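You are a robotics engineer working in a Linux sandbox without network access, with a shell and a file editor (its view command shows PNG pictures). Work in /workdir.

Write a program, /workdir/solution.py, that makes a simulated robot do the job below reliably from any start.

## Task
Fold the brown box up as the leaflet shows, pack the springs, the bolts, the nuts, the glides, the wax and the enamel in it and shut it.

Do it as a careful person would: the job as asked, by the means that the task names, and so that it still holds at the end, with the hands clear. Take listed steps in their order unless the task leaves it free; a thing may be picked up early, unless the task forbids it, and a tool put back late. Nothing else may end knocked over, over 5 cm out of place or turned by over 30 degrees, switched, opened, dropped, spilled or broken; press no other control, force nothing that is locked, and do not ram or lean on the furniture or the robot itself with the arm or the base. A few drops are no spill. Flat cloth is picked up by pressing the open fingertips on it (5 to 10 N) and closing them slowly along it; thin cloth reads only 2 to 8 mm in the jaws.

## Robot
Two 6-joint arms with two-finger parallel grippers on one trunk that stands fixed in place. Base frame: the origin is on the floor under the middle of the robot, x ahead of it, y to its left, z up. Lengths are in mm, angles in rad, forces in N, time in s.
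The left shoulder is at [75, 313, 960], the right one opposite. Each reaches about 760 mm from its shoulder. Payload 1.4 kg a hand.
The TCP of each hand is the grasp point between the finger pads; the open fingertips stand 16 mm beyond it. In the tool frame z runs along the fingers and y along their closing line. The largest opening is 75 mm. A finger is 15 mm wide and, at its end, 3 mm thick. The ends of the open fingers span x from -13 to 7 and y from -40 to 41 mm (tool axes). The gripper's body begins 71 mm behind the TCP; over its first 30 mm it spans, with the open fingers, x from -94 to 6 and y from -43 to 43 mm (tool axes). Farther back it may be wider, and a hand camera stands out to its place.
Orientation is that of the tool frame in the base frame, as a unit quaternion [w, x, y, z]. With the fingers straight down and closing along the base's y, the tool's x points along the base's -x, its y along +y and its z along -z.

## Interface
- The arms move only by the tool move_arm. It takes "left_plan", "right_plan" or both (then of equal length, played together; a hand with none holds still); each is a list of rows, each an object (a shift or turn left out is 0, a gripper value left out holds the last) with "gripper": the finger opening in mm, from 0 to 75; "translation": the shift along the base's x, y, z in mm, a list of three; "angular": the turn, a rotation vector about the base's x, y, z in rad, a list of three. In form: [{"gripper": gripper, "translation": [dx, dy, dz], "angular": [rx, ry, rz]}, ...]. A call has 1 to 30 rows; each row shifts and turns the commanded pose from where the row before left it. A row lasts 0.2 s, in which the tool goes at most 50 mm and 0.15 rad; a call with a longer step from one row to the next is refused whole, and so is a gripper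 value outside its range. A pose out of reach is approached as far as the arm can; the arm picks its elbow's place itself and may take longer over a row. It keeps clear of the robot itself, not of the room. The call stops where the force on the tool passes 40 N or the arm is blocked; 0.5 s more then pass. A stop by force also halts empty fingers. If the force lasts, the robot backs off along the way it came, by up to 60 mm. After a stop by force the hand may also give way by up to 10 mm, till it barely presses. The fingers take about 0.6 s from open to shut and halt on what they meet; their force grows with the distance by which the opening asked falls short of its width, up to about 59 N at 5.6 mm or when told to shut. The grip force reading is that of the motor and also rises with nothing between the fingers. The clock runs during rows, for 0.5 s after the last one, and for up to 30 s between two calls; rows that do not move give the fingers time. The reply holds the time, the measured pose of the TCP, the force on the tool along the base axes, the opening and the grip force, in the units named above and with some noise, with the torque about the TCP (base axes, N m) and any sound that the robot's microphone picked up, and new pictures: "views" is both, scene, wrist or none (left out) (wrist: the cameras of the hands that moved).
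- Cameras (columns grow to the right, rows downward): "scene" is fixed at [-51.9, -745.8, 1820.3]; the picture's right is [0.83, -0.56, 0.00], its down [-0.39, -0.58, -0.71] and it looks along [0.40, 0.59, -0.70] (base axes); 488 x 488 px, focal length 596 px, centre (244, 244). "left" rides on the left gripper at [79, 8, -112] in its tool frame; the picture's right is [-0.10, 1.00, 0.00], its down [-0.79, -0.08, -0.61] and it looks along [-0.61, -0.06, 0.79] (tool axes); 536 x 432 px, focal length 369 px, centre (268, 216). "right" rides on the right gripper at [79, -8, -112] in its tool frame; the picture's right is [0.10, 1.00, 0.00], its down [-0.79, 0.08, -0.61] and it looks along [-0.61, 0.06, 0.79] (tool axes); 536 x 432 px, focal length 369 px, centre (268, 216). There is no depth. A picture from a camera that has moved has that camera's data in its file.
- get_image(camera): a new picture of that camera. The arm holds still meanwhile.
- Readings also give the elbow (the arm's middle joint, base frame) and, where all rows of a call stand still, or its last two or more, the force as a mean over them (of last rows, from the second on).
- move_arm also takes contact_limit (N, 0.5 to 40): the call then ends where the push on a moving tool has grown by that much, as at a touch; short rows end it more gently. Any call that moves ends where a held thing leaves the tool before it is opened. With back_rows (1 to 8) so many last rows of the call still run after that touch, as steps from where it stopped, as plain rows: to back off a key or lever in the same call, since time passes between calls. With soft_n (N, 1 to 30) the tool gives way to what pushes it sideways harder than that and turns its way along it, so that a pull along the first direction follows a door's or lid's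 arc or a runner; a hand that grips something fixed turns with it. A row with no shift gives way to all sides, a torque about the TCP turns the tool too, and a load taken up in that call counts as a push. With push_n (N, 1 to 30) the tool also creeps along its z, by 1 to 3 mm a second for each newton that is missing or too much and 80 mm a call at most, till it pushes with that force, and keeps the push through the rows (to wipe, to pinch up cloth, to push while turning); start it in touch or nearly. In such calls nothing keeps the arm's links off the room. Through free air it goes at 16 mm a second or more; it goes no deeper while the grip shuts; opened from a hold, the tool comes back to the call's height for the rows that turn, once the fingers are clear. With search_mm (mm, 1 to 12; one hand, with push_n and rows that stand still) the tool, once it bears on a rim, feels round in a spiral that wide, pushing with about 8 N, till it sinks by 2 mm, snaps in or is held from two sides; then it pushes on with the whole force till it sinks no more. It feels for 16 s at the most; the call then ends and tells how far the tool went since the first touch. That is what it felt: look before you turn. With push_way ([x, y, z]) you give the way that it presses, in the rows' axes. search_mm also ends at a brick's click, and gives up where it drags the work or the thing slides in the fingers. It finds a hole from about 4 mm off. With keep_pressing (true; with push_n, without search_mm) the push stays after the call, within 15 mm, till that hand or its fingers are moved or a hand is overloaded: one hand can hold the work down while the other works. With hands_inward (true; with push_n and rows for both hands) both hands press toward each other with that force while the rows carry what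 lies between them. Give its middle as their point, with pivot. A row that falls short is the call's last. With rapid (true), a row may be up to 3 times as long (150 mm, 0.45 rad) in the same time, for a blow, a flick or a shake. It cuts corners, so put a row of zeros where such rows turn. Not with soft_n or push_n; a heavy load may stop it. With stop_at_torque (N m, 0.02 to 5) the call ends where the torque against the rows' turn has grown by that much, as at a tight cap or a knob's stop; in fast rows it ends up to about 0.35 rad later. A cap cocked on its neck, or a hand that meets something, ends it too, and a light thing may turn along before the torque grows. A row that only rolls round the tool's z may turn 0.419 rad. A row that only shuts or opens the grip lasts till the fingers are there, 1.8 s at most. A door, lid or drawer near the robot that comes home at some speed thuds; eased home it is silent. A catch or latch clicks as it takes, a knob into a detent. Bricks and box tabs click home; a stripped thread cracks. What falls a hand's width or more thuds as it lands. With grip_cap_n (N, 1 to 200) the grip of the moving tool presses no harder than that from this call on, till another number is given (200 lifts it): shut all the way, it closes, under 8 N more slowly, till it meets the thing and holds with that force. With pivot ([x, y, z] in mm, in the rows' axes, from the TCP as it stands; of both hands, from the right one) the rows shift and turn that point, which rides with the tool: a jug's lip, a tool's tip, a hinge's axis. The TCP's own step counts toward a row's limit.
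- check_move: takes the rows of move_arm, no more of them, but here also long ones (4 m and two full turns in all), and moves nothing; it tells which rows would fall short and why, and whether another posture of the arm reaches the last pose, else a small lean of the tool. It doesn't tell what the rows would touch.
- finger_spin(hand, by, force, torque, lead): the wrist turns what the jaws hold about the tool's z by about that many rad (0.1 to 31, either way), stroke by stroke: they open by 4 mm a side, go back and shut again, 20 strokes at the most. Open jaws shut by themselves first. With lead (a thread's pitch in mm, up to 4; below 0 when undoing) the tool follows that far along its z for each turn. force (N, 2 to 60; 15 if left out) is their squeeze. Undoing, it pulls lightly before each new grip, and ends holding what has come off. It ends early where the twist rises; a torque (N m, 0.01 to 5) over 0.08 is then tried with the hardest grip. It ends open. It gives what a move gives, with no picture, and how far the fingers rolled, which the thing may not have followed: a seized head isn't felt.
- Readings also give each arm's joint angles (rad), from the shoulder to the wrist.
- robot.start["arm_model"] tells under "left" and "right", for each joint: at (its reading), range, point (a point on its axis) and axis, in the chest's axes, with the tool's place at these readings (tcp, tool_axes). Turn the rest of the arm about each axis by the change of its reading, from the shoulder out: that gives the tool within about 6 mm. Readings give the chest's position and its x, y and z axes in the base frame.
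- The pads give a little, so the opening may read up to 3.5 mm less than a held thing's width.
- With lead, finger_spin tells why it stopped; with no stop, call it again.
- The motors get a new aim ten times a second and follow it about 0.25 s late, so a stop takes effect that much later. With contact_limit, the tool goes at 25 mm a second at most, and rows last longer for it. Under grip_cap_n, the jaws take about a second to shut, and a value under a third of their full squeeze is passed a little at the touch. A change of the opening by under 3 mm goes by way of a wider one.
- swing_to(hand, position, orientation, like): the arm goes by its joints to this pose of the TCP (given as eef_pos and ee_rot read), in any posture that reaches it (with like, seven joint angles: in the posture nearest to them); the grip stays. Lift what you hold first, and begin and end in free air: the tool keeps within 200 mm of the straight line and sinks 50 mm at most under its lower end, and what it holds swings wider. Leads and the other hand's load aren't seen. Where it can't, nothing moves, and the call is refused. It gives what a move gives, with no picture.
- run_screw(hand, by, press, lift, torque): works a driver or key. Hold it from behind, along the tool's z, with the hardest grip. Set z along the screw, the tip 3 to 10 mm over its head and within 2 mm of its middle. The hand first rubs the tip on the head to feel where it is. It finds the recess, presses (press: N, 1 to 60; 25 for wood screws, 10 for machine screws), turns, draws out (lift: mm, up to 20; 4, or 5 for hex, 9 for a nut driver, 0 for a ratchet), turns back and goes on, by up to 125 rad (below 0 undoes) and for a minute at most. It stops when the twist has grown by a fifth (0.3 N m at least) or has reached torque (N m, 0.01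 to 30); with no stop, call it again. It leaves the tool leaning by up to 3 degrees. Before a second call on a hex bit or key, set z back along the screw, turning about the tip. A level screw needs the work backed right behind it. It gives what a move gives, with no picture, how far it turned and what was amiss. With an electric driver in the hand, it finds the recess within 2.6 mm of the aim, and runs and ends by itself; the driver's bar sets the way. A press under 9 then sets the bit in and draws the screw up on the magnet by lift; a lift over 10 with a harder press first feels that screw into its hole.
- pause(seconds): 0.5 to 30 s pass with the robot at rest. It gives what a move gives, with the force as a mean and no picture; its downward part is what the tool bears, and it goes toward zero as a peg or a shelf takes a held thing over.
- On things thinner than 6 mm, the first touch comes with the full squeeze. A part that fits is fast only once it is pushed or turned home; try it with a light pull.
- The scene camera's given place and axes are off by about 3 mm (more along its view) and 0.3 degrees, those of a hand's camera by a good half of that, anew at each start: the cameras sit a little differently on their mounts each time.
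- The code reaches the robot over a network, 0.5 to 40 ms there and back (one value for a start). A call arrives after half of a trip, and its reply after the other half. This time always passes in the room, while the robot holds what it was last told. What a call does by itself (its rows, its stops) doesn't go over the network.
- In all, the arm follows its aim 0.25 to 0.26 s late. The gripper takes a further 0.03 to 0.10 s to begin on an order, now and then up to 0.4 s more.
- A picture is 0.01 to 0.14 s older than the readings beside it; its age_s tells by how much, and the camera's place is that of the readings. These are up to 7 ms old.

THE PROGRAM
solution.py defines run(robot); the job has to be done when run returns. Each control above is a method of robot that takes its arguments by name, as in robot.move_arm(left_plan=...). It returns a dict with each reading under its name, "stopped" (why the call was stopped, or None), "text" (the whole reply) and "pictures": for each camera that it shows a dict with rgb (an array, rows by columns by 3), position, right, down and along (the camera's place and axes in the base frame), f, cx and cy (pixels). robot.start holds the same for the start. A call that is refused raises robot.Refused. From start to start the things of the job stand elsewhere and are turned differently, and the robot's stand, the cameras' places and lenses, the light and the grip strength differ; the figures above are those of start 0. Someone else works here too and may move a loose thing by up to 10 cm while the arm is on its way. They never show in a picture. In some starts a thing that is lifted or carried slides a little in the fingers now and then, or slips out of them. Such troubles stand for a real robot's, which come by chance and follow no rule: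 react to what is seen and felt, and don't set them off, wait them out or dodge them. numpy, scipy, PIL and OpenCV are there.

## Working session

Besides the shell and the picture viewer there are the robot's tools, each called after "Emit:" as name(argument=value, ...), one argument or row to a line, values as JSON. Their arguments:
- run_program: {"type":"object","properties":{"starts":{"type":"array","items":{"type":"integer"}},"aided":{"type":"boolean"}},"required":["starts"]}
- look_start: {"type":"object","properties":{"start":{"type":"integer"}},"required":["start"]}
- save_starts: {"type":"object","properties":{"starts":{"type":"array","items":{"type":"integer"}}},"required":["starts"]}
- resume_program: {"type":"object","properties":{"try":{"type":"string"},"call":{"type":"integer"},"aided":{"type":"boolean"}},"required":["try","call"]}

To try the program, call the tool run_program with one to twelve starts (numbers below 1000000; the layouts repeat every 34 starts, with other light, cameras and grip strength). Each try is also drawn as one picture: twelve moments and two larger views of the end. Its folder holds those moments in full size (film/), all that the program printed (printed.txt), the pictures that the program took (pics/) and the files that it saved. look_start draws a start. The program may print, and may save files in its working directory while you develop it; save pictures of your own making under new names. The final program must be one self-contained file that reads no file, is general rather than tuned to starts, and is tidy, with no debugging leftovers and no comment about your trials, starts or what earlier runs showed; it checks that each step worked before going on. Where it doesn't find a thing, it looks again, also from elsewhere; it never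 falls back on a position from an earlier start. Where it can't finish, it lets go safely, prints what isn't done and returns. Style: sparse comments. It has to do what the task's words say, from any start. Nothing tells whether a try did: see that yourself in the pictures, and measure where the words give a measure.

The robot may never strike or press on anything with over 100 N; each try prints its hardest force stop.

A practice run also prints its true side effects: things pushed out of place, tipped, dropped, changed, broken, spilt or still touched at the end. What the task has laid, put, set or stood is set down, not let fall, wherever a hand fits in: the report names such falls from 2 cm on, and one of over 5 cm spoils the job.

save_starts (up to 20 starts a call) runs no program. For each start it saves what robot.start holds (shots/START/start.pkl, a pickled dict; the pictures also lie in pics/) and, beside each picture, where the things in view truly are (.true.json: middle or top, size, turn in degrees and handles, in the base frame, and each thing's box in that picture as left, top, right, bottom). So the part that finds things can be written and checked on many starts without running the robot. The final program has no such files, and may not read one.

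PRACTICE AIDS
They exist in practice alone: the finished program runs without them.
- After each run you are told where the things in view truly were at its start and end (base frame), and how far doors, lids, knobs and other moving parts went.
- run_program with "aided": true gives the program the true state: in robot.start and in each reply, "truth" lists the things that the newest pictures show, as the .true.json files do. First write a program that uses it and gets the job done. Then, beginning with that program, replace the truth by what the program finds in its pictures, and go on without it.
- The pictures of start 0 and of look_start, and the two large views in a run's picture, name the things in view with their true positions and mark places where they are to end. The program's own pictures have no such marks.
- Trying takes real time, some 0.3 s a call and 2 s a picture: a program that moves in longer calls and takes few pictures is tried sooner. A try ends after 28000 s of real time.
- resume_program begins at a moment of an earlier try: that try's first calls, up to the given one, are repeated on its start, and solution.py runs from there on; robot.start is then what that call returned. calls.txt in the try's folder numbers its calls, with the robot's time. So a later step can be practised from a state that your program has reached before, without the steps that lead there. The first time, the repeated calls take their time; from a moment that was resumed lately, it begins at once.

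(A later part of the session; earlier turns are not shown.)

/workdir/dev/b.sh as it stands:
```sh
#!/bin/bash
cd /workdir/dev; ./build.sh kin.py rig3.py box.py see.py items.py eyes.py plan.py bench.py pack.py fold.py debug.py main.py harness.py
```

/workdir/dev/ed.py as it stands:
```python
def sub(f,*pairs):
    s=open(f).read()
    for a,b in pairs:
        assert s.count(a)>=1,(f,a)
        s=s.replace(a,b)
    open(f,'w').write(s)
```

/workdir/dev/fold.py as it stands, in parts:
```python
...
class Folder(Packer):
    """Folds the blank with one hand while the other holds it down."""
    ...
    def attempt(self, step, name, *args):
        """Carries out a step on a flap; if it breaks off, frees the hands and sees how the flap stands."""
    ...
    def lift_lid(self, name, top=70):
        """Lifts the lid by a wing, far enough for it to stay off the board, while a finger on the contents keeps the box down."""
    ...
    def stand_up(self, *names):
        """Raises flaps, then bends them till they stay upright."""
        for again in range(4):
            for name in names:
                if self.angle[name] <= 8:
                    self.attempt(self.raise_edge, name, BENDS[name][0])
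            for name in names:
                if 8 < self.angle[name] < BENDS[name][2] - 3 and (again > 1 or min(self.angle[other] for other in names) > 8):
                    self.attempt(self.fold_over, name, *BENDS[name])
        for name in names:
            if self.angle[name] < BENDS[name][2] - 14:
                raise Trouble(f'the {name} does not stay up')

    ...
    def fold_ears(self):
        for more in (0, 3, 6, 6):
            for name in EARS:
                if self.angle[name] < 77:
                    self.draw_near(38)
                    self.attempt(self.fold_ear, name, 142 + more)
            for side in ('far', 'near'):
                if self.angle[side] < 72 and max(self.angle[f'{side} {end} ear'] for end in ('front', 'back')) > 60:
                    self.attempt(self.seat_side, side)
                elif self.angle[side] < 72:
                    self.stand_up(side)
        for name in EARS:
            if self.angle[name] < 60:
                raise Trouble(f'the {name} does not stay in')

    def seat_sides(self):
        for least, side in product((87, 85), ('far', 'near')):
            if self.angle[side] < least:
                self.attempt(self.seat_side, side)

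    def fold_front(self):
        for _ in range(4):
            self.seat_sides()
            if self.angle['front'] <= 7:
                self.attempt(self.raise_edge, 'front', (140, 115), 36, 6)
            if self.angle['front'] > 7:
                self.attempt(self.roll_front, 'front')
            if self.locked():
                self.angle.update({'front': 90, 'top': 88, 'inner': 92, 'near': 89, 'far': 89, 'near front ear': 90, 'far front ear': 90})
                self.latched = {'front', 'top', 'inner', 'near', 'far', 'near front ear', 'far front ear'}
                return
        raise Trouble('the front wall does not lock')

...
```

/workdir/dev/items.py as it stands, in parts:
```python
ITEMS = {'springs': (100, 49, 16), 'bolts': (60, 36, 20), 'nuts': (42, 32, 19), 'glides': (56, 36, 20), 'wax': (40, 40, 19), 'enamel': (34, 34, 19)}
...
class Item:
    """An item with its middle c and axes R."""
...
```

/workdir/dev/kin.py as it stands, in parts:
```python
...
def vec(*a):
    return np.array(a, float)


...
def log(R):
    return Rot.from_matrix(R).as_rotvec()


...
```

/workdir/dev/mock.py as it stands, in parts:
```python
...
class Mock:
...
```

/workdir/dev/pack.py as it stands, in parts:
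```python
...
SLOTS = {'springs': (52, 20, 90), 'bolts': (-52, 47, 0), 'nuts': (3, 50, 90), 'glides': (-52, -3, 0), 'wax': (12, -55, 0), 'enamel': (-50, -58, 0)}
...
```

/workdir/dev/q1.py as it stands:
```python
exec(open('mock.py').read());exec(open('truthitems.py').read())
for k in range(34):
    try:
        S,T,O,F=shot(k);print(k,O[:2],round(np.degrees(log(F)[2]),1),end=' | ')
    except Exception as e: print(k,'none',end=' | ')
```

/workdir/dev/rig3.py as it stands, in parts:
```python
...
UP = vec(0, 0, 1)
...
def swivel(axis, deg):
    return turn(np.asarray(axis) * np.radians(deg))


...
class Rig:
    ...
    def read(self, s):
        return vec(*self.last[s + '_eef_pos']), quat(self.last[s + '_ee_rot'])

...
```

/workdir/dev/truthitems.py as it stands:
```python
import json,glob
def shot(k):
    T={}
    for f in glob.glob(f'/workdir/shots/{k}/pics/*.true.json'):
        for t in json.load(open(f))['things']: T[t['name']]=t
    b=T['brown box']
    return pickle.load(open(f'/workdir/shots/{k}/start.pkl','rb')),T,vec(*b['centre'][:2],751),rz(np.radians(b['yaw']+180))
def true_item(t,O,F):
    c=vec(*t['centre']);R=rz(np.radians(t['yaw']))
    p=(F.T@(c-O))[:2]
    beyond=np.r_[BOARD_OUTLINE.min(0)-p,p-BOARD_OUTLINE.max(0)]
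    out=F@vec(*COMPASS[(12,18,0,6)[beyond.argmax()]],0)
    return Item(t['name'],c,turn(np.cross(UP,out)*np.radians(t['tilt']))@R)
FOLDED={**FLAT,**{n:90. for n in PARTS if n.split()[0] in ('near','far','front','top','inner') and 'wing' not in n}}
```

```bash
cd /workdir/dev; cat > e3_.py <<'EOF'
from ed import sub
sub('fold.py',('''            for side in ('far', 'near'):
                if self.angle[side] < 72 and max(self.angle[f'{side} {end} ear'] for end in ('front', 'back')) > 60:
                    self.attempt(self.seat_side, side)
                elif self.angle[side] < 72:
                    self.stand_up(side)
''','''            for side in ('far', 'near'):
                if self.angle[side] < upright and max(self.angle[f'{side} {end} ear'] for end in ('front', 'back')) > 60:
                    self.attempt(self.seat_side, side)
                elif self.angle[side] < 72:
                    self.stand_up(side)
'''),("        for more in (0, 3, 6, 6):\n","        for more, upright in ((0, 87), (3, 85), (6, 82), (6, 80)):\n"),
('''    def seat_sides(self):
        for least, side in product((87, 85), ('far', 'near')):
            if self.angle[side] < least:
                self.attempt(self.seat_side, side)

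''',''),
('''        for _ in range(4):
            self.seat_sides()
''','''        for again in range(4):
            for side in ('far', 'near'):
                if again and self.angle[side] < 86:
                    self.attempt(self.seat_side, side)
'''))
EOF
python3 e3_.py; ./b.sh; sed -n '/^class Sighting/,/^def find_box/p' see.py
```

```text
class Sighting:
    """The box's place and crease angles, fitted to some views from what they last were.

    loose names the creases that may have turned far, each with its range; the free ones may have turned a little."""

    def __init__(self, views, o, F, angles, loose, free, stray):
        self.views, self.o, self.F, self.angle = views, o, F, dict(angles)
        self.support = {}
        card = EDGE_KIND != BOARD
        waiting = [NAMES.index(name) for name in loose]
        self.slide(card & ~MOVES[EDGE_PANEL][:, waiting].any(1), stray)
        for name, (low, high) in loose.items():
            k = waiting.pop(0)
            own = card & MOVES[EDGE_PANEL, k] & ~MOVES[EDGE_PANEL][:, waiting].any(1) & ((EDGE_PANEL != k) | (EDGE_KIND == CUT))
            trials = np.arange(low, high + 1, 2.)
            support = vec(*[sum(e.support() for e in self.edges(own, 1, **{name: deg})) for deg in trials])
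            k = (support - (abs(trials - angles[name]) / 40)).argmax()
            self.angle[name], self.support[name] = trials[k], support[k]
        self.refine(card, vec(3, 3, .7, *[4 if name in loose else 3 if name in free else .7 for name in NAMES[1:]]))

    def edges(self, chosen, half, **changes):
        return [Edges(v, self.o, self.F, {**self.angle, **changes}, chosen, half) for v in self.views]

    def move(self, x):
        self.o, self.F = self.o + self.F @ (*x[:2], 0), self.F @ rz(np.radians(x[2]))

    def slide(self, chosen, stray):
        steps = np.linspace(-stray, stray, 21)
        trials = grid(steps, steps, steps[::4] / 8)
        support = -((trials / (stray, stray, stray / 8)) ** 2).sum(1) * 4
        for e in self.edges(chosen, int(3.5 * stray)):
            e.score = smooth(e.score, stray / 8, 1)
            support += e.support(trials @ e.box_rates()[:, :3].T)
        self.move(trials[support.argmax()])

    def refine(self, chosen, doubt):
        prior = np.concatenate([doubt] + [np.repeat(v.doubt, 3) for v in self.views])
        moved, cover = np.zeros(len(prior)), np.diag((prior / 2.5) ** 2)
        for _ in range(4):
            rates, misses, weights, noise = [], [], [], []
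            for i, e in enumerate(self.edges(chosen, 12)):
                J = np.zeros((len(e.P), len(prior)))
                J[:, :len(doubt)] = e.box_rates()
                J[:, len(doubt) + 6 * i:][:, :6] = e.camera_rates()
                miss, weight = e.peaks(np.sqrt(6 + 3 * dot(J @ cover, J)))
                rates, misses, weights, noise = rates + [J], misses + [miss], weights + [weight], noise + [np.sqrt(.6 + dot(e.pull, e.pull))]
            rates, misses, weights, noise = [np.concatenate(a) for a in (rates, misses, weights, noise)]
            x, cover = robust_step(rates, misses, weights, noise, prior, -moved)
            moved[:len(doubt)] += x[:len(doubt)] * np.r_[1, 1, 1, doubt[3:] > 1]
            self.move(x)
            for name, deg, room in zip(NAMES[1:], x[3:], doubt[3:]):
                self.angle[name] += deg * (room > 1)
        self.doubt = dict(zip(['x', 'y'] + NAMES, np.sqrt(np.diag(cover))))
        self.points = weights[abs(misses - rates @ x) < noise].sum()
        self.share = self.points / max(1, sum(e.weight @ e.clear for e in self.edges(chosen, 1)))


def find_box(view, o, F, angles):
```

```bash
cd /workdir/dev; python3 - <<'EOF'
from ed import sub
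sub('fold.py',("((0, 87), (3, 85), (6, 82), (6, 80))","((0, 87), (3, 85), (6, 84), (6, 84))"))
EOF
./b.sh; python3 q1.py | sed 's/.*| 20 /20 /'; export OMP_NUM_THREADS=1 OPENBLAS_NUM_THREADS=1; time python3 d6.py 20 21 22 23 24 25 26 27 28 29 30 31 32 33 6 7 2>&1 | grep -v "plan beside (1[0-9]"
```

```text
20 [410.  52.] 0.0 | 21 [410. 202.] 0.0 | 22 [506.  56.] -0.0 | 23 [384.  87.] 6.0 | 24 [410.  52.] 0.0 | 25 [460.   2.] 0.0 | 26 [410.  59.] -0.0 | 27 [456. 105.] 0.0 | 28 [456. 115.] 0.0 | 29 [460. 152.] 0.0 | 30 [502.  50.] -1.0 | 31 [320. 158.] 9.0 | 32 [409. 203.] 1.0 | 33 [412.  59.] 1.0 | 20 calls 594 t 1573 cpu 56 {'wall': (38, 0), 'leaf': (18, 98), 'stand': (26, 315)} []
21 calls 556 t 1473 cpu 45 {'wall': (99,), 'leaf': (20, 339), 'stand': (30, 34)} ['far back ear R 5.1']
back: no room for the hands
!! inspect back
back: no room for the hands
!! inspect back
back: no room for the hands
!! inspect back
back: no room for the hands
!! inspect back
back: no room for the hands
!! inspect back
!! the lid does not stay shut
22 calls 608 t 1611 cpu 53 {'wall': (47, 308), 'leaf': (81, 21), 'stand': (54, 329)} []
  plan slide [-64.  -0.   0.]
!! carry bolts [-60. 245.   0.]
23 calls 597 t 1593 cpu 54 {'wall': (47, 179), 'leaf': (12, 434), 'stand': (7, 35)} []
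24 calls 594 t 1574 cpu 56 {'wall': (47, 178), 'leaf': (18, 98), 'stand': (26, 315)} []
25 calls 612 t 1645 cpu 54 {'wall': (30, 0), 'leaf': (19, 307), 'stand': (50, 422)} ['near wing R 4.4']
  REACH left [-56.6  93.   21.6] [24.1 77.6 30.6 93.1 80.3 22.3] -0.09
   MOCK row out of reach left [416.2  94.2 792.8] -0.04
   MOCK row out of reach left [410.8  94.2 792.9] -0.1
   MOCK row out of reach left [410.8  94.2 792.9] -0.1
   MOCK row out of reach left [410.8  94.2 792.9] -0.1
   MOCK out of reach left [410.8  94.2 792.9] -0.1
  REACH left [60. 93. 57.] [24.1 78.3 31.3 91.7 80.3 22.3] -0.07
  REACH left [60. 93. 57.] [24.1 78.6 31.8 91.3 80.2 22.3] -0.06
   MOCK row out of reach left [411.2  94.  790.5] -0.09
   MOCK row out of reach left [411.5  93.9 788.1] -0.08
   MOCK row out of reach left [411.9  93.7 785.6] -0.07
   MOCK row out of reach left [412.3  93.5 783.2] -0.07
   MOCK row out of reach left [412.7  93.4 780.8] -0.06
   MOCK row out of reach left [412.5  92.9 778. ] -0.05
   MOCK row out of reach left [412.3  92.4 775.1] -0.04
   MOCK row out of reach left [412.1  91.9 772.3] -0.03
   MOCK row out of reach left [411.9  91.4 769.4] -0.03
   MOCK row out of reach left [411.7  90.9 766.6] -0.02
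   MOCK row out of reach left [411.5  90.4 763.7] -0.01
   MOCK row out of reach left [411.3  89.9 760.9] -0.0
  REACH left [60. 93. 57.] [24.1 78.3 31.3 91.7 80.3 22.26 calls 596 t 1586 cpu 59 {'wall': (47, 296), 'leaf': (18, 98), 'stand': (26, 317)} []
27 calls 602 t 1616 cpu 52 {'wall': (47, 178), 'leaf': (19, 303), 'stand': (60, 509)} ['far back ear R 5.9']
  plan slide [-26.   0.   0.]
28 calls 603 t 1621 cpu 47 {'wall': (53, 0), 'leaf': (19, 303), 'stand': (58, 509)} []
  plan slide [-30.   0.   0.]
29 calls 610 t 1646 cpu 52 {'wall': (89, 0), 'leaf': (69, 351), 'stand': (31, 46)} []
  plan slide [-48.8   0.    0. ]
30 calls 612 t 1625 cpu 47 {'wall': (43, 0), 'leaf': (78, 21), 'stand': (49, 333)} []
  plan slide [-64.   -1.1   0. ]
!! carry glides [ -85. -320.    3.]
31 calls 335 t 954 cpu 29 {'wall': (95, 0), 'leaf': (0, 213), 'stand': (-10, 14)} ['near L -2.5']
near: no room for the hands
!! inspect near
near: no room for the hands
!! inspect near
near: no room for the hands
!! inspect near
near: no room for the hands
!! inspect near
!! the near does not stay up
near back ear: no room for the hands
!! inspect near back ear
near front ear: no room for the hands
!! inspect near front ear
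near: no room for the hands
!! inspect near
near: no room for the hands
!! inspect near
near: no room for the hands
!! inspect near
near: no room for the hands
!! inspect near
!! the near does not stay up
32 calls 554 t 1465 cpu 39 {'wall': (99,), 'leaf': (24, 98), 'stand': (28, 34)} []
back: no room for the hands
!! inspect back
back: no room for the hands
!! inspect back
back: no room for the hands
!! inspect back
back: no room for the hands
!! inspect back
back: no room for the hands
!! inspect back
!! the lid does not stay shut
33 calls 596 t 1586 cpu 47 {'wall': (47, 0), 'leaf': (16, 341), 'stand': (28, 317)} []
6 calls 606 t 1617 cpu 43 {'wall': (99,), 'leaf': (60, 350), 'stand': (22, 45)} []
  plan slide [-44.    0.8   0. ]
7 calls 596 t 1602 cpu 53 {'wall': (40, 0), 'leaf': (8, 98), 'stand': (-3, 13)} ['near L 3.5']

real	6m48.459s
user	13m0.668s
sys	0m0.307s
```

```bash
cd /workdir/dev; cat > q2.py <<'EOF'
exec(open('mock.py').read());exec(open('truthitems.py').read())
for k in (0,1,18,23,31,21,7):
    S,T,O,F=shot(k)
    print(k,O[:2],round(np.degrees(log(F)[2]),1),{n:(np.round(F.T@(vec(*t['centre'])-O)).tolist(),t.get('yaw')) for n,t in T.items() if 'centre' in t and 'brown box' not in n and n not in ITEMS})
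print({n:t.get('size') for n,t in T.items() if 'brown box' not in n})
EOF
python3 q2.py; python3 -c "
from PIL import Image
ims=[Image.open(f'/workdir/shots/{k}/pics/000_scene.png') for k in (31,21,23)]
W=Image.new('RGB',(sum(i.width for i in ims),max(i.height for i in ims)))
x=0
for i in ims: W.paste(i,(x,0));x+=i.width
W.save('/tmp/s31.png')"
```

```text
0 [489. 143.] 0.0 {}
1 [410.  52.] 0.0 {'packing board': ([0.0, -82.0, -6.0], -90.0)}
18 [497. 150.] 2.0 {'packing board': ([-1.0, -82.0, -6.0], -88.0)}
23 [384.  87.] 6.0 {}
31 [320. 158.] 9.0 {'packing board': ([17.0, -76.0, -6.0], -89.0)}
21 [410. 202.] 0.0 {'packing board': ([0.0, -82.0, -6.0], -90.0)}
7 [360.  38.] 0.0 {'packing board': ([0.0, -82.0, -6.0], -90.0)}
{'springs': [100.0, 49.0, 16.0], 'bolts': [60.0, 36.0, 20.0], 'nuts': [42.0, 32.0, 19.0], 'glides': [56.0, 36.0, 20.0], 'wax': [40.0, 40.0, 19.0], 'enamel': [34.0, 34.0, 19.0], 'packing board': [860.0, 340.0, 11.0]}
```

View /tmp/s31.png

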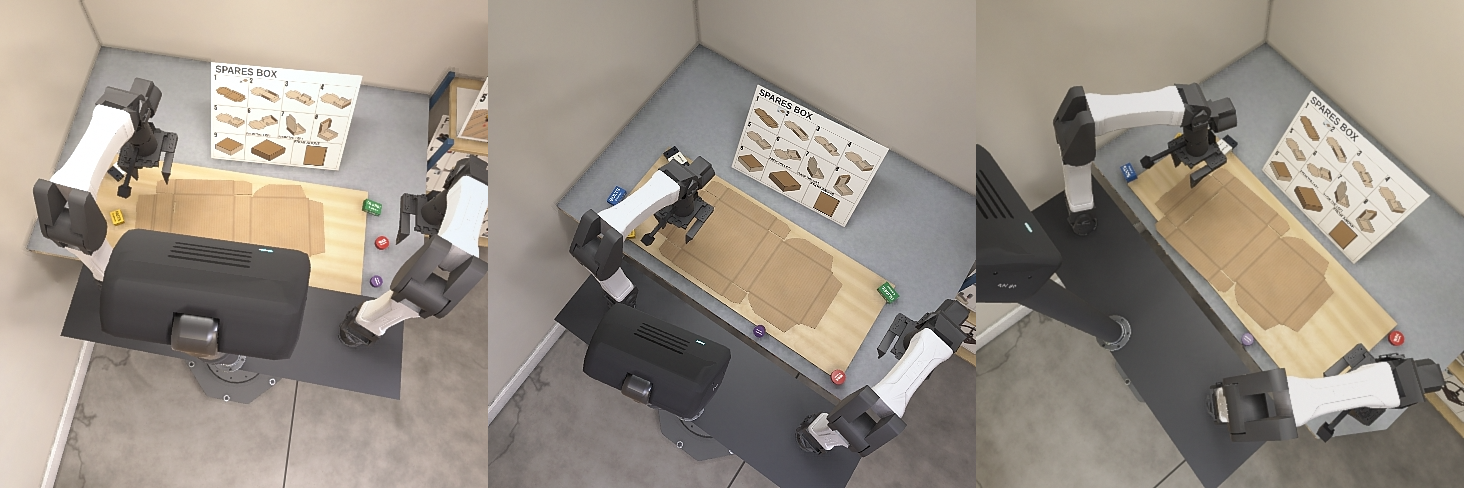

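```bash
cd /workdir/dev; grep -n "BOARD\b\|BOARD_OUTLINE\|\.board\|board" box.py see.py items.py eyes.py plan.py bench.py pack.py fold.py | cut -c1-210; sed -n '/^class Edges/,/^class Sighting/p' see.py; sed -n '/^def find_box/,$p' see.py; cat eyes.py
```

```text
see.py:3:CUT, FOLD, BOARD = range(3)
see.py:5:BOARD_OUTLINE = np.array(both_halves([(170, -511.6), (170, 347.3)]))
see.py:12:    """Points along the blank's cut edges and creases and the board's rim: place, tangent, outward normal, panel, kind."""
see.py:19:    for k, (name, outline) in enumerate([(n, PARTS[n][3]) for n in NAMES] + [(None, BOARD_OUTLINE)]):
see.py:23:            kind = BOARD if not name else FOLD if on_crease(a, b, name) else CUT
see.py:138:        step[kind == BOARD] = -smooth(yellow[kind == BOARD], 1.2, 1, order=1) / .04
see.py:190:    """Moves a view's camera till the box and the board fit its picture. Gives the covariance and the number of edge points."""
see.py:221:        card = EDGE_KIND != BOARD
see.py:286:def find_board(view):
see.py:287:    """The blank's origin and axes, from where a picture shows the packing board."""
see.py:289:    low, high = BOARD_OUTLINE.min(0), BOARD_OUTLINE.max(0)
items.py:57:def ground(P, board):
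items.py:58:    """The height of the table, the board or the flat card under points of the base frame, with some room at the edges."""
items.py:59:    o, F = board
items.py:61:    outside = np.maximum(BOARD_OUTLINE.min(0) - xy, xy - BOARD_OUTLINE.max(0)).max(1)
items.py:103:def outlines(view, name, board, z):
items.py:112:        x, y, _ = (place - board[0]) @ board[1]
items.py:119:    """An item at p (x, y, turn) in the board's frame, on a level floor or, with None, leaning on the board's rim; and how far that is from possible."""
items.py:122:    beyond = np.r_[BOARD_OUTLINE.min(0) - p[:2], p[:2] - BOARD_OUTLINE.max(0)]
items.py:131:def fit_item(name, sightings, board, box, height):
items.py:133:    o, F = board
items.py:172:def find_item(name, views, board, box, known=None):
items.py:176:    seen = [(place, view, uv, off) for view in views for place, uv, off in outlines(view, name, board, BOARD_TOP + height + 8)]
items.py:185:                item, misfit = fit_item(name, earlier + sightings, board, box, height)
eyes.py:72:    _, o, F = find_board(view)
plan.py:6:    def __init__(self, rig, board, items):
plan.py:7:        self.rig, self.board, self.items = rig, board, items
plan.py:24:        world = hand @ rig.F.T + rig.o - self.board
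bench.py:14:        self.board, self.scene = (vec(2000, 0, BOARD_TOP), np.eye(3)), None
bench.py:20:        return Planner(self.rig, self.board[0], [item for name, item in items.items() if name != without])
bench.py:113:        self.board = rig.o, rig.F = found
bench.py:127:        self.loose = {name: find_item(name, views, self.board, rig.o) for name in ITEMS}
bench.py:162:        print('  seek', rig.o - self.board[0], np.degrees(log(rig.F)[2]))  #D
pack.py:130:        return np.where(within(PARTS['near wing'][3], P) | within(PARTS['lid'][3], P), 3, ground(P @ self.rig.F.T + self.rig.o, self.board) - self.rig.o[2])
pack.py:168:        item = find_item(name, [view], self.board, self.rig.o, self.loose[name])
fold.py:437:        """Lifts the lid by a wing, far enough for it to stay off the board, while a finger on the contents keeps the box down."""
fold.py:581:        places = [place for view in views for name in HUES for place, *_ in outlines(view, name, self.board, BOARD_TOP + 20)]
fold.py:620:        """Slides the box on the board to where the arms reach all of it, if it lies farther off than the slack. What is in its way is set aside first."""
fold.py:621:        rig, (x, y, z) = self.rig, self.board[0]
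class Edges:
    """The model's visible edges in one view, and how edge-like the picture is up to `half` pixels to either side."""

    def __init__(self, view, o, F, angles, chosen, half):
        placed = frames(angles)
        Qs, ts = [np.array([placed[n][i] for n in NAMES]) for i in (0, 1)]
        k = np.flatnonzero(chosen)
        panel, kind = EDGE_PANEL[k], EDGE_KIND[k]
        P, T, N = [np.einsum('nij,nj->ni', Qs[panel], a[k]) for a in (EDGE_P, EDGE_T, EDGE_N)]
        P += ts[panel]
        eye = F.T @ (view.c - o)
        up, under = Qs[panel, :, 2], Qs[PARENT[panel], :, 2]
        face = np.sign(dot(eye - P, up))
        cut_face = (kind == CUT) & (dot(eye - P, N) > 0)
        bend = dot(up, under)
        inner = (face > 0) & (dot(eye - P, under) > 0)
        corner = (up + under) * np.where(inner, 1.5 / (1.001 + bend), -1.5 / np.sqrt(2.001 + 2 * bend))[:, None]
        P += corner * (kind == FOLD)[:, None] + up * (1.5 * face * ((kind == CUT) & ~cut_face))[:, None]
        uv, depth = view.project(P @ F.T + o)
        m = np.flatnonzero(view.inside(uv) & (depth > 60))
        m = m[~covered(placed, P[m], eye)]
        slope = view.slope(P[m] @ F.T + o) @ F
        along = np.einsum('nij,nj->ni', slope, T[m])
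        stride = np.linalg.norm(along, axis=1)
        along /= stride[:, None]
        across = along[:, ::-1] * (1, -1)
        across *= np.sign(np.einsum('ni,nij,nj->n', across, slope, N[m]) + 1e-9)[:, None]
        self.view, self.index, self.P, self.uv, self.across, self.half = view, k[m], P[m], uv[m], across, half
        self.pull = np.einsum('ni,nij->nj', across, slope)
        self.weight = np.minimum(stride * .8, 1)
        self.joints = [(Qs[j] @ PARTS[n][1] + ts[j], Qs[j] @ np.cross(PARTS[n][2], UP)) for j, n in enumerate(NAMES)]
        self.eye = eye
        self.score = np.zeros((len(m), 2 * half + 1))
        self.clear = np.zeros(len(m), bool)
        if len(m):
            width = abs(dot(self.pull, up[m])) * 3 * cut_face[m]
            self.measure(along, kind[m], width, (kind[m] == FOLD) & (bend[m] > .93), abs(dot(self.pull, N[m])))

    def measure(self, along, kind, width, flat, scale):
        pad = 10
        offsets = np.arange(-self.half - pad, self.half + pad + 1)
        line = self.uv[:, None] + offsets[:, None] * self.across[:, None]
        light, red, yellow, hidden = np.mean([self.view.sample(line + a * along[:, None]) for a in (-4, -2, 0, 2, 4)], 0).transpose(2, 0, 1)
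        step = np.hypot(smooth(light, 1.1, 1, order=1) / .025, np.minimum(smooth(red, 1.3, 1, order=1), 0) / .012)
        step[kind == BOARD] = -smooth(yellow[kind == BOARD], 1.2, 1, order=1) / .04
        sizes = vec(1.2, 1.8, 2.7, 4)
        size = sizes[abs(np.log((scale[:, None] + .01) * 1.8 / sizes)).argmin(1)]
        for s in set(size[flat]):
            m = flat & (size == s)
            step[m] = smooth(light[m] - light[m].mean(1, keepdims=True), s, 1, order=2) * s * s / .015
        step = np.maximum(step, 0)
        hidden = smooth(hidden, 1.5, 1) > .02
        step = (step / (1 + step) * ~hidden).astype(np.float32)
        rows, cols = np.mgrid[:len(step), pad:len(offsets) - pad].astype(np.float32)
        apart = np.where(width > .7, np.clip(width, 2.2, 14), 0)[:, None].astype(np.float32) / 2
        self.score = (cv2.remap(step, cols - apart, rows, cv2.INTER_LINEAR) + cv2.remap(step, cols + apart, rows, cv2.INTER_LINEAR)) / 2
        self.clear = ~hidden[:, pad + self.half]

    def box_rates(self):
        """Pixels by which each edge moves per mm or degree: the box's shift and turn, then each crease."""
        rates = np.array([dot(self.pull, np.cross(axis, self.P - hinge)) for hinge, axis in self.joints]).T * MOVES[EDGE_PANEL[self.index]]
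        rates[:, 0] = np.cross(self.P, self.pull)[:, 2]
        return np.c_[self.pull[:, :2], np.radians(rates)]

    def camera_rates(self):
        return -np.c_[self.pull, np.radians(np.cross(self.P - self.eye, self.pull))]

    def peaks(self, window):
        """For each point the offset of the best edge within its window, and its weight."""
        offsets = np.arange(-self.half, self.half + 1)
        k = (self.score * np.exp(-.5 * (offsets / np.reshape(window, (-1, 1))) ** 2))[:, 1:-1].argmax(1) + 1
        for _ in range(2):
            a, b, c = [self.score[np.arange(len(k)), k + j] for j in (-1, 0, 1)]
            k = np.clip(k + (c > b) - (a > b) * 1, 1, 2 * self.half - 1)
        a, b, c = [self.score[np.arange(len(k)), k + j] for j in (-1, 0, 1)]
        return offsets[k] + np.clip(.5 * (a - c) / np.minimum(a - 2 * b + c, -1e-6), -1, 1), self.weight * self.clear * np.clip(3 * b - .75, 0, 1)

    def support(self, shifts=None):
        """How well the picture bears the edges out, also for several sets of pixel shifts."""
        if shifts is None:
            return (self.weight * self.clear) @ (self.score.max(1) - .45)
        k = np.clip(np.rint(shifts).astype(int) + self.half, 0, 2 * self.half)
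        return self.score[np.arange(len(self.score)), k] @ self.weight


def robust_step(rates, misses, weights, noise, prior, home):
    """A Gauss-Newton step that discounts outliers and is drawn toward `home`; also the covariance."""
    x = np.zeros(len(prior))
    for _ in range(5):
        w = weights / (noise ** 2 + (misses - rates @ x) ** 2)
        cover = np.linalg.inv(rates.T @ (rates * w[:, None]) + np.diag(prior ** -2.))
        x = cover @ (rates.T @ (w * misses) + home / prior ** 2)
    return x, cover


def fit_camera(view, o, F, angles, sweep=0):
    """Moves a view's camera till the box and the board fit its picture. Gives the covariance and the number of edge points."""
    everything = EDGE_KIND >= 0
    if sweep:
        best, upright = (-1e9,), view.R
        for roll in np.arange(-sweep, sweep + .1, 1.5):
            view.R = upright @ rz(np.radians(roll))
            e = Edges(view, o, F, angles, everything, int(view.f * np.radians(sweep) * 2))
            e.score = smooth(e.score, 1.5, 1)
            e.score -= e.score.mean(1, keepdims=True)
            pans = grid(*[np.arange(-sweep, sweep + .1, .3)] * 2, (0,)) @ view.R.T
            support = e.support(pans @ F @ e.camera_rates()[:, 3:].T)
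            best = max(best, (support.max(), turn(np.radians(pans[support.argmax()])) @ view.R), key=lambda b: b[0])
        view.R = best[1]
    moved = np.zeros(6)
    for half in (12, 9, 6, 4, 3, 3):
        e = Edges(view, o, F, angles, everything, half)
        misses, weights = e.peaks(half * .7)
        x, cover = robust_step(e.camera_rates(), misses, weights, half / 4 + .3, np.repeat((15, 5), 3), -moved)
        moved += x
        view.c, view.R = view.c + F @ x[:3], turn(F @ np.radians(x[3:])) @ view.R
    return cover, weights[abs(misses) < 1.5].sum()


class Sighting:
def find_box(view, o, F, angles):
    """The place and axes at which the box's cut edges best fit a picture, up to a hand's width from the given ones."""
    light, red = [cv2.GaussianBlur(view.planes[..., k], (0, 0), 1.3) / unit_step for k, unit_step in ((0, .025), (1, .012))]
    slopes = np.dstack([np.gradient(plane, axis=axis) for plane in (light, red) for axis in (1, 0)])
    shifts, best = grid(*[np.arange(-120, 121, 5.)] * 2, (0,)), (-1,)
    for yaw in np.arange(-24, 25, 1.5):
        G = F @ swivel(UP, yaw)
        e = Edges(view, o, G, angles, EDGE_KIND == CUT, 1)
        uv = view.project((e.P @ G.T + o)[:, None] + shifts)[0].astype(np.float32)
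        g = cv2.remap(slopes, uv[..., 0], uv[..., 1], cv2.INTER_LINEAR)
        step = np.hypot(*[dot(g[..., k:k + 2], e.across[:, None]) for k in (0, 2)])
        score = e.weight @ (step / (1 + step)) / e.weight.sum()
        best = max(best, (score.max(), o + shifts[score.argmax()], G), key=lambda b: b[0])
    return best[1:]


def find_board(view):
    """The blank's origin and axes, from where a picture shows the packing board."""
    best = (-1,)
    low, high = BOARD_OUTLINE.min(0), BOARD_OUTLINE.max(0)
    size = np.rint((high - low) / 5).astype(int)[::-1]
    for yaw in np.arange(-12, 12.1, 1.5):
        F = rz(np.radians(yaw))
        P = grid(np.arange(-900, 900, 5.), np.arange(0, 1000, 5.), (BOARD_TOP,))[:, [1, 0, 2]].reshape(200, 360, 3) @ F.T
        _, _, yellow, hidden = view.sample(view.project(P)[0]).transpose(2, 0, 1)
        seen = 1 - hidden
        inner, outer, wide = [[cv2.boxFilter(a, -1, tuple(size + k), normalize=False, borderType=cv2.BORDER_CONSTANT) for a in (yellow.clip(-.1, .6) * seen, seen)] for k in (-12, 0, 12)]
        score = (outer[0] - inner[0]) / (outer[1] - inner[1] + 300) - (wide[0] - outer[0] + 60) / (wide[1] - outer[1] + 300)
        best = max(best, (score.max(), P.reshape(-1, 3)[score.argmax()] - F @ (*(low + high) / 2, 0), F), key=lambda b: b[0])
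    return best


def fingertip(rgb, guess):
    """The apex of the dark finger near a pixel, or nan where it doesn't stand out."""
    u, v = np.rint(guess).astype(int) - 22
    grey = cv2.resize(rgb[v:v + 45, u:u + 45].mean(2).astype(np.float32), None, fx=4, fy=4)
    dark, light = np.percentile(grey, 4), np.percentile(grey[:24], 10)
    labels = cv2.connectedComponents((grey < (dark + light) / 2).astype(np.uint8))[1]
    rows, cols = np.nonzero(labels == np.bincount(labels[-1], labels[-1] > 0).argmax())
    cap = cols[rows < rows.min() + 10]
    if light < dark + 50 or np.ptp(cap) > 48:
        return np.full(2, np.nan)
    return (vec(cap.mean(), rows.min() - .5) + .5) / 4 - .5 + (u, v)


# joint offsets, shift and turn of the arm's foot, shift and turn of the camera's mount (mm, degrees)
ARM_DOUBT = vec(.5, .7, .7, 3, 3, 3, 10, 10, 10, .2, 1, .8, 1.8, 1.8, 1.8, .2, .2, .2)
FLAT = dict.fromkeys(PARTS, 0.)


def camera_pose(picture):
    return vec(*picture['position']), np.array([picture[k] for k in ('right', 'down', 'along')]).T


class Shot:
    """A hand camera's newest picture, with the readings beside it."""

    def __init__(self, rig, s, loaded=False):
        self.side, self.picture, self.q, self.grip = s, rig.last['pictures'][s], rig.q(s), rig.last[s + '_grip_width']
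        self.load, self.other = rig.strain(s) if loaded else 0, rig.balls(OTHER[s])
        (p, R), (c, C) = fk(s, self.q), camera_pose(self.picture)
        self.mount = R.T @ (c - p), R.T @ C

    def mounted(self, x):
        return self.mount[0] + x[12:15], turn(np.radians(x[15:])) @ self.mount[1]

    def camera(self, x):
        (p, R), (c, C) = true_pose(self.side, self.q, x, self.load), self.mounted(x)
        return p + R @ c, R @ C

    def view(self, x, doubt=(.4, .12), screens=()):
        p, R = true_pose(self.side, self.q, x, self.load)
        finger = np.r_[FINGER + (1, -1, 1), FINGER + (1, 2, 1)] + (0, self.grip / 2, 0)
        solids = [part * (1, m, 1) for m in (1, -1) for part in (finger[finger[:, 2] > -20], finger[finger[:, 2] < 0])]
        solids.append(grid((-94, 7), (-52, 52), (-60, -90)))
        return View(self.picture, *self.camera(x), doubt, [self.other], [P @ R.T + p for P in solids] + list(screens))

    def tips(self, x):
        c, C = self.mounted(x)
        d = (grid((6,), (-1, 1), (16,)) * (1, self.grip / 2 + 1.9, 1) - c) @ C
        return vec(self.picture['cx'], self.picture['cy']) - .5 + self.picture['f'] * d[:, :2] / d[:, 2:]

    def match(self, x, o, F, sweep):
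        """Finds from the flat blank where the camera truly was."""
        view = self.view(x)
        cover, self.points = fit_camera(view, o, F, FLAT, sweep)
        axes = np.kron(np.eye(2), F.T)
        self.found, self.scale = (view.c, view.R), np.linalg.solve(np.linalg.cholesky(2 * cover + np.diag(np.repeat((.3, .004), 3))), axes)

    def miss(self, x):
        c, R = self.camera(x)
        return self.scale @ np.r_[c - self.found[0], np.degrees(log(R @ self.found[1].T))]


def calibrate(shots, o, F):
    """An arm's calibration from its pictures of the flat blank and of its own fingertips, and how many of them agree."""
    x = np.zeros(18)
    tips = np.array([[fingertip(shot.picture['rgb'], uv) - uv for uv in shot.tips(x)] for shot in shots])
    tips = np.ma.median(np.ma.masked_invalid(tips), 0).filled(np.nan) + shots[0].tips(x)

    def misses(x, used):
        return np.concatenate([shot.miss(x) for shot in used] + [x / ARM_DOUBT, np.nan_to_num(shots[0].tips(x) - tips).ravel() / .7])
    for sweep, loss, used in ((9, 'soft_l1', shots[:6]), (1.5, 'soft_l1', shots), (0, 'cauchy', shots)):
        for shot in used:
            shot.match(x, o, F, sweep)
        used = [shot for shot in used if shot.points > 25]
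        x = least_squares(misses, x, args=(used,), loss=loss, f_scale=1.5, x_scale=ARM_DOUBT, max_nfev=20, ftol=1e-3).x
        print('  cal', sweep, [f'{shot.points:.0f}/{np.linalg.norm(shot.miss(x)):.1f}' for shot in used], x, (shots[0].tips(x) - tips).ravel())  #D
    return x, sum(np.linalg.norm(shot.miss(x)) < 6 for shot in used)


def find_blank(view):
    """The flat blank's origin and axes as a picture shows them, with the view's camera fitted to these; None if in doubt."""
    given = copy(view)
    _, o, F = find_board(view)
    fit_camera(view, o, F, FLAT, 1.5)
    back, middle, front = given.on_level(view.project(grid((0,), (-300, 0, 200), (0,)) @ F.T + o)[0], BOARD_TOP)
    o, F = middle, rz(np.arctan2(*(front - back)[:2] * (-1, 1)))
    view.c, view.R = given.c, given.R
    points = fit_camera(view, o, F, FLAT, 1)[1]
    print('  blank', o, np.degrees(log(F)[2]), points, view.c - given.c)  #D
    return (o, F) if points > 60 else None
```

```bash
cd /workdir/dev; sed -n '55,66p;100,189p' items.py; sed -n 1,32p see.py; grep -n "LAY_BY\|^ROOM\|^SLOTS" pack.py | head; cat > q3.py <<'EOF'
exec(open('mock.py').read());exec(open('truthitems.py').read())
import io,contextlib
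S,T,O,F=shot(21)
for x,y in ((410,202),(410,185),(410,170),(390,202),(430,202),(360,168),(380,168)):
    r=Mock(S);job=Folder(r);job.board=O,F;job.rig.o,job.rig.F=vec(x,y,751),F;job.rig.wall=O[1]+525
    job.angle={**FOLDED,'near wing':93,'far wing':93,'flap':78}
    for n,(a,b,deg) in SLOTS.items():
        it=Item(n,vec(a,b,0),swivel(UP,deg));job.packed[n]=Item(n,vec(a,b,3+it.half[2]),it.R)
    class Done(Exception):pass
    def park(s): raise Done
    job.park=park
    for top in (70,60,50):
        print(x,y,top,end=' ')
        try: job.lift_lid('back',top)
        except Trouble as e: print(e)
        except Done: pass
EOF
python3 q3.py | cut -c1-150
```

```text
def ground(P, board):
    """The height of the table, the board or the flat card under points of the base frame, with some room at the edges."""
    o, F = board
    xy = ((P - o) @ F)[:, :2]
    outside = np.maximum(BOARD_OUTLINE.min(0) - xy, xy - BOARD_OUTLINE.max(0)).max(1)
    return BOARD_TOP - np.clip(outside * 3 - 6, 0, 11) + 3 * (abs(xy - (0, -140)) < (152, 250)).all(1)


def coloured_blobs(view, name):
    """Picture outlines of the item's colour; those that may belong together are joined."""
    return [] if uv is None else [cv2.convexHull(uv)[:, 0]]


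def outlines(view, name, board, z):
    """Where a picture shows something like the item: (place, picture outline, how far its area is off)."""
    length, width, height = ITEMS[name]
    found = []
    for uv in coloured_blobs(view, name) if name in HUES else banded_blobs(view):
        moments = cv2.moments(cv2.convexHull(view.on_level(uv, z)[:, :2].astype(np.float32)))
        place = vec(moments['m10'], moments['m01'], z * moments['m00']) / max(moments['m00'], 1)
        slant = np.linalg.norm((view.c - place)[:2]) / (view.c - place)[2]
        share = moments['m00'] / (length * width * (.79 if is_round(name) else 1) + slant * height * (length + width) / 2)
        x, y, _ = (place - board[0]) @ board[1]
        if .5 < share < 1.5 and -340 < x < 340 and -760 < y < 560 and view.arms[uv[:, 1], uv[:, 0]].mean() < .4:
            found.append((place, uv, abs(share - 1)))
    return found


def at_rest(name, p, R0, floor):
    """An item at p (x, y, turn) in the board's frame, on a level floor or, with None, leaning on the board's rim; and how far that is from possible."""
    R = rz(p[2] / 40) @ R0
    skin = ITEM_SKIN[name] @ R.T
    beyond = np.r_[BOARD_OUTLINE.min(0) - p[:2], p[:2] - BOARD_OUTLINE.max(0)]
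    out, d = COMPASS[(12, 18, 0, 6)[beyond.argmax()]], beyond.max()
    extent, c = (skin[:, :2] @ out).max(), vec(*p[:2], (floor or 0) - skin[:, 2].min())
    if floor is not None:
        return c, R, max(0, extent - d - 2 if floor < 0 else d - 1)
    Q, rim = turn(vec(-out[1], out[0], 0) * np.arcsin(11 / max(d + extent, 14))), vec(*p[:2] - out * d, 0)
    return Q @ (c - rim) + rim, Q @ R, max(0, -d - 5, d - extent)


def fit_item(name, sightings, board, box, height):
    """The resting pose whose silhouettes match (view, outline) pairs best, and the mismatch. The last pair counts most for the place."""
    o, F = board
    bounds = []
    for view, uv in sightings:
        reach = uv @ COMPASS.T
        rim = uv[reach.argmax(0)]
        clear = view.inside(rim) & (view.sample((rim + 2 * COMPASS)[None])[0, :, 3] < (.5 if name in HUES else 2))
        clear &= cv2.dilate(view.arms, np.ones((7, 7)))[rim[:, 1], rim[:, 0]] == 0
        scale = np.linalg.norm(view.c - view.on_level(rim, BOARD_TOP).mean(0)) / view.f
        weight = clear / (.7 + .6 / scale)
        pan = COMPASS * weight[:, None] * (.5 if view is sightings[-1][0] else 2) / scale
        bounds.append((view, reach.max(0) + (.3 if name in HUES else .8), weight, np.linalg.inv(np.linalg.cholesky(np.eye(len(pan)) + pan @ pan.T))))
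    (x, y), (a, b), yaw = cv2.minAreaRect(((view.on_level(uv, BOARD_TOP + height + 8) - o) @ F)[:, :2].astype(np.float32))
    on_card = (abs((x, y) - ((box - o) @ F)[:2] - (0, -122)) < (112, 226)).all()
    floors, doubt = ((max(height, 3),), (200, 6, 5, 5)) if on_card else ((0, None, -11), (200, 1, 1.5, 1.5))

    def pose(p, R0, floor):
        c, R, wrong = at_rest(name, p[:3] + (x, y, 0), R0, floor)
        return Item(name, c + UP * p[3], turn((*p[4:] / 40, 0)) @ R, sightings).out_of(o, F), wrong

    def misses(p, R0, floor):
        item, wrong = pose(p, R0, floor)
        skin, k = item.skin(), abs(item.R[2]).argmax()
        upper = (skin - item.c) @ item.R[:, k] * item.R[2, k] > -1
        out = [p[2:] / doubt, [wrong / 1.5]]
        for view, seen, weight, whiten in bounds:
            reach = view.project(skin)[0] @ COMPASS.T - seen
            # a shaded flank may be missing from the outline
            least = np.clip(0, reach[upper].max(0), reach.max(0))
            miss = whiten @ ((least + 1.5 * np.tanh((reach.max(0) - least) / 3)) * weight)
            out.append(np.sign(miss) * np.sqrt(2 * np.log1p(miss ** 2 / 2)))
        return np.concatenate(out)
    headings = [rz(np.radians(yaw + 90 * (a < b) + k)) for k in (0, 60, 120)]
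    starts = [(0, R0) for R0 in headings[:1 if is_round(name) else 3]] + [(2 if is_round(name) else 6, R0 @ rx(np.pi / 2)) for R0 in headings[:3 if is_round(name) else 1]]
    fits = [(least_squares(misses, np.zeros(6), args=(R0, floor), max_nfev=12, x_scale=3, ftol=1e-2), price, R0, floor)
            for price, R0 in starts for floor in floors if at_rest(name, vec(x, y, 0), R0, floor)[2] < 20 and not (price and floor is None)]
    fit, _, R0, floor = min(fits, key=lambda f: f[0].cost + f[1])
    return pose(fit.x, R0, floor)[0], fit.cost / max(sum((b[2] > 0).sum() for b in bounds) - 6, .1)


def find_item(name, views, board, box, known=None):
    """The item that most of the views agree on, or None. What was seen of it before helps, unless it has been moved."""
    height = known.skin()[:, 2].min() - BOARD_TOP if known else 0
    height *= 0 < height < 30
    seen = [(place, view, uv, off) for view in views for place, uv, off in outlines(view, name, board, BOARD_TOP + height + 8)]
    groups = [{id(view): (off, view, uv) for p, view, uv, off in sorted(seen, key=lambda a: -a[3]) if np.linalg.norm(p - place) < 25} for place, *_ in seen]
    tried = []
    for group in sorted(groups, key=lambda g: -sum(1 - off for off, _, _ in g.values())):
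        sightings = [(view, uv) for _, view, uv in sorted(group.values(), key=lambda a: a[0])[3::-1]]
        if len(tried) < 4 and not any(uv is other for other in tried for _, uv in sightings):
            view, uv = sightings[-1]
            there = known and np.linalg.norm((view.on_level(uv, known.c[2]).mean(0) - known.c)) < 15
            for earlier in (known.sightings[-3:], []) if there else ([],):
                item, misfit = fit_item(name, earlier + sightings, board, box, height)
                print('   fit', name, len(earlier), len(group), item.c, f'tilt {item.tilt():.0f} misfit {misfit:.2f}')  #D
                if misfit < .7:
                    return item
            tried.append(uv)


CUT, FOLD, BOARD = range(3)
BOARD_TOP = 751.
BOARD_OUTLINE = np.array(both_halves([(170, -511.6), (170, 347.3)]))
NAMES = list(PARTS)
PARENT = np.array([NAMES.index(PARTS[n][0] or n) for n in NAMES])
MOVES = np.linalg.matrix_power(np.eye(len(NAMES)) + np.eye(len(NAMES))[PARENT], 4) > 0


def edge_samples(step=8):
    """Points along the blank's cut edges and creases and the board's rim: place, tangent, outward normal, panel, kind."""
    rows = []

    def on_crease(a, b, name):
        _, hinge, u, _ = PARTS[name]
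        return name != 'base' and abs((np.array([a, b]) - hinge[:2]) @ u[:2]).max() < .1

    for k, (name, outline) in enumerate([(n, PARTS[n][3]) for n in NAMES] + [(None, BOARD_OUTLINE)]):
        for a, b in zip(outline, np.roll(outline, -1, 0)):
            if name and any(on_crease(a, b, n) for n in NAMES if PARTS[n][0] == name):
                continue
            kind = BOARD if not name else FOLD if on_crease(a, b, name) else CUT
            t, n = unit(b - a), int(np.linalg.norm(b - a) / step)
            rows += [(*a + (b - a) * (j + .5) / n, 1.5 * bool(name), *t, 0, t[1], -t[0], 0, k * bool(name), kind) for j in range(n)]
    rows = np.array(rows)
    return rows[:, :3], rows[:, 3:6], rows[:, 6:9], rows[:, 9].astype(int), rows[:, 10].astype(int)


EDGE_P, EDGE_T, EDGE_N, EDGE_PANEL, EDGE_KIND = edge_samples()


4:SLOTS = {'springs': (52, 20, 90), 'bolts': (-52, 47, 0), 'nuts': (3, 50, 90), 'glides': (-52, -3, 0), 'wax': (12, -55, 0), 'enamel': (-50, -58, 0)}
5:ROOM = vec(-82, -78, 3), vec(82, 72, 46)
7:LAY_BY = {'left': (vec(-60, 245, 0), vec(150, 330, 28)), 'right': (vec(-85, -320, 3), vec(85, -185, 31))}
410 202 70 no room for the hands
410 202 60   plan lift room 11.8 z [ -1.   0. -57.] hold [ 12. -55.  22.] [ 14.2 -22.7 -50.3] [-0.9 -0.4 -0.1]
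410 202 50   plan lift room 18.3 z [ -4.    0.  -56.9] hold [ 12. -55.  22.] [ -1.4 -26.7 -50.3] [-0.9  0.3 -0.2]
410 185 70 no room for the hands
410 185 60   plan lift room 18.3 z [ -1.   0. -57.] hold [-50. -58.  22.] [ 11.3 -24.2 -50.3] [-1.  -0.3 -0.1]
410 185 50   plan lift room 18.3 z [ -4.    0.  -56.9] hold [-50. -58.  22.] [ -4.6 -26.4 -50.3] [-1.  -0.2  0.2]
410 170 70   plan lift room 9.2 z [ -1.   0. -57.] hold [ 12. -55.  22.] [ 16.4 -31.  -44.9] [-0.9 -0.3 -0.1]
410 170 60   plan lift room 18.3 z [ -1.   0. -57.] hold [-50. -58.  22.] [ 10.4 -24.6 -50.3] [-1.  -0.2 -0.1]
410 170 50   plan lift room 18.3 z [ -4.    0.  -56.9] hold [ 12. -55.  22.] [ -1.8 -14.6 -55.1] [-0.9 -0.3  0.1]
390 202 70 no room for the hands
390 202 60   plan lift room 16.9 z [ -1.   0. -57.] hold [-50. -58.  22.] [ 15.3 -31.6 -44.9] [-0.8  0.3 -0.5]
390 202 50   plan lift room 18.3 z [ -4.    0.  -56.9] hold [ 12. -55.  22.] [ -1.9 -26.7 -50.3] [-0.9  0.4 -0.2]
430 202 70 no room for the hands
430 202 60   plan lift room 4.7 z [ -1.   0. -57.] hold [ 12. -55.  22.] [ -0.5 -14.7 -55.1] [-0.4 -0.9  0.2]
430 202 50   plan lift room 18.3 z [ -1.   0. -57.] hold [ 12. -55.  22.] [ -0.9 -26.7 -50.3] [-0.9  0.3 -0.2]
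360 168 70   plan lift room 9.1 z [ -4.    0.  -56.9] hold [ 12. -55.  22.] [ 14.3 -32.  -44.9] [-1.  -0.3 -0.1]
360 168 60   plan lift room 18.3 z [ -4.    0.  -56.9] hold [-50. -58.  22.] [ 10.7 -33.4 -44.9] [-0.7  0.4 -0.5]
360 168 50   plan lift room 18.3 z [ -4.    0.  -56.9] hold [ 12. -55.  22.] [ -2.8 -14.5 -55.1] [-1.  -0.2  0.1]
380 168 70   plan lift room 9.1 z [ -4.    0.  -56.9] hold [ 12. -55.  22.] [ 15.2 -31.6 -44.9] [-0.9 -0.3 -0.1]
380 168 60   plan lift room 18.3 z [ -4.    0.  -56.9] hold [-50. -58.  22.] [  9.1 -25.2 -50.3] [-1.  -0.2 -0.1]
380 168 50   plan lift room 18.3 z [ -4.    0.  -56.9] hold [ 12. -55.  22.] [ -2.4 -14.6 -55.1] [-1.  -0.3  0.1]
```

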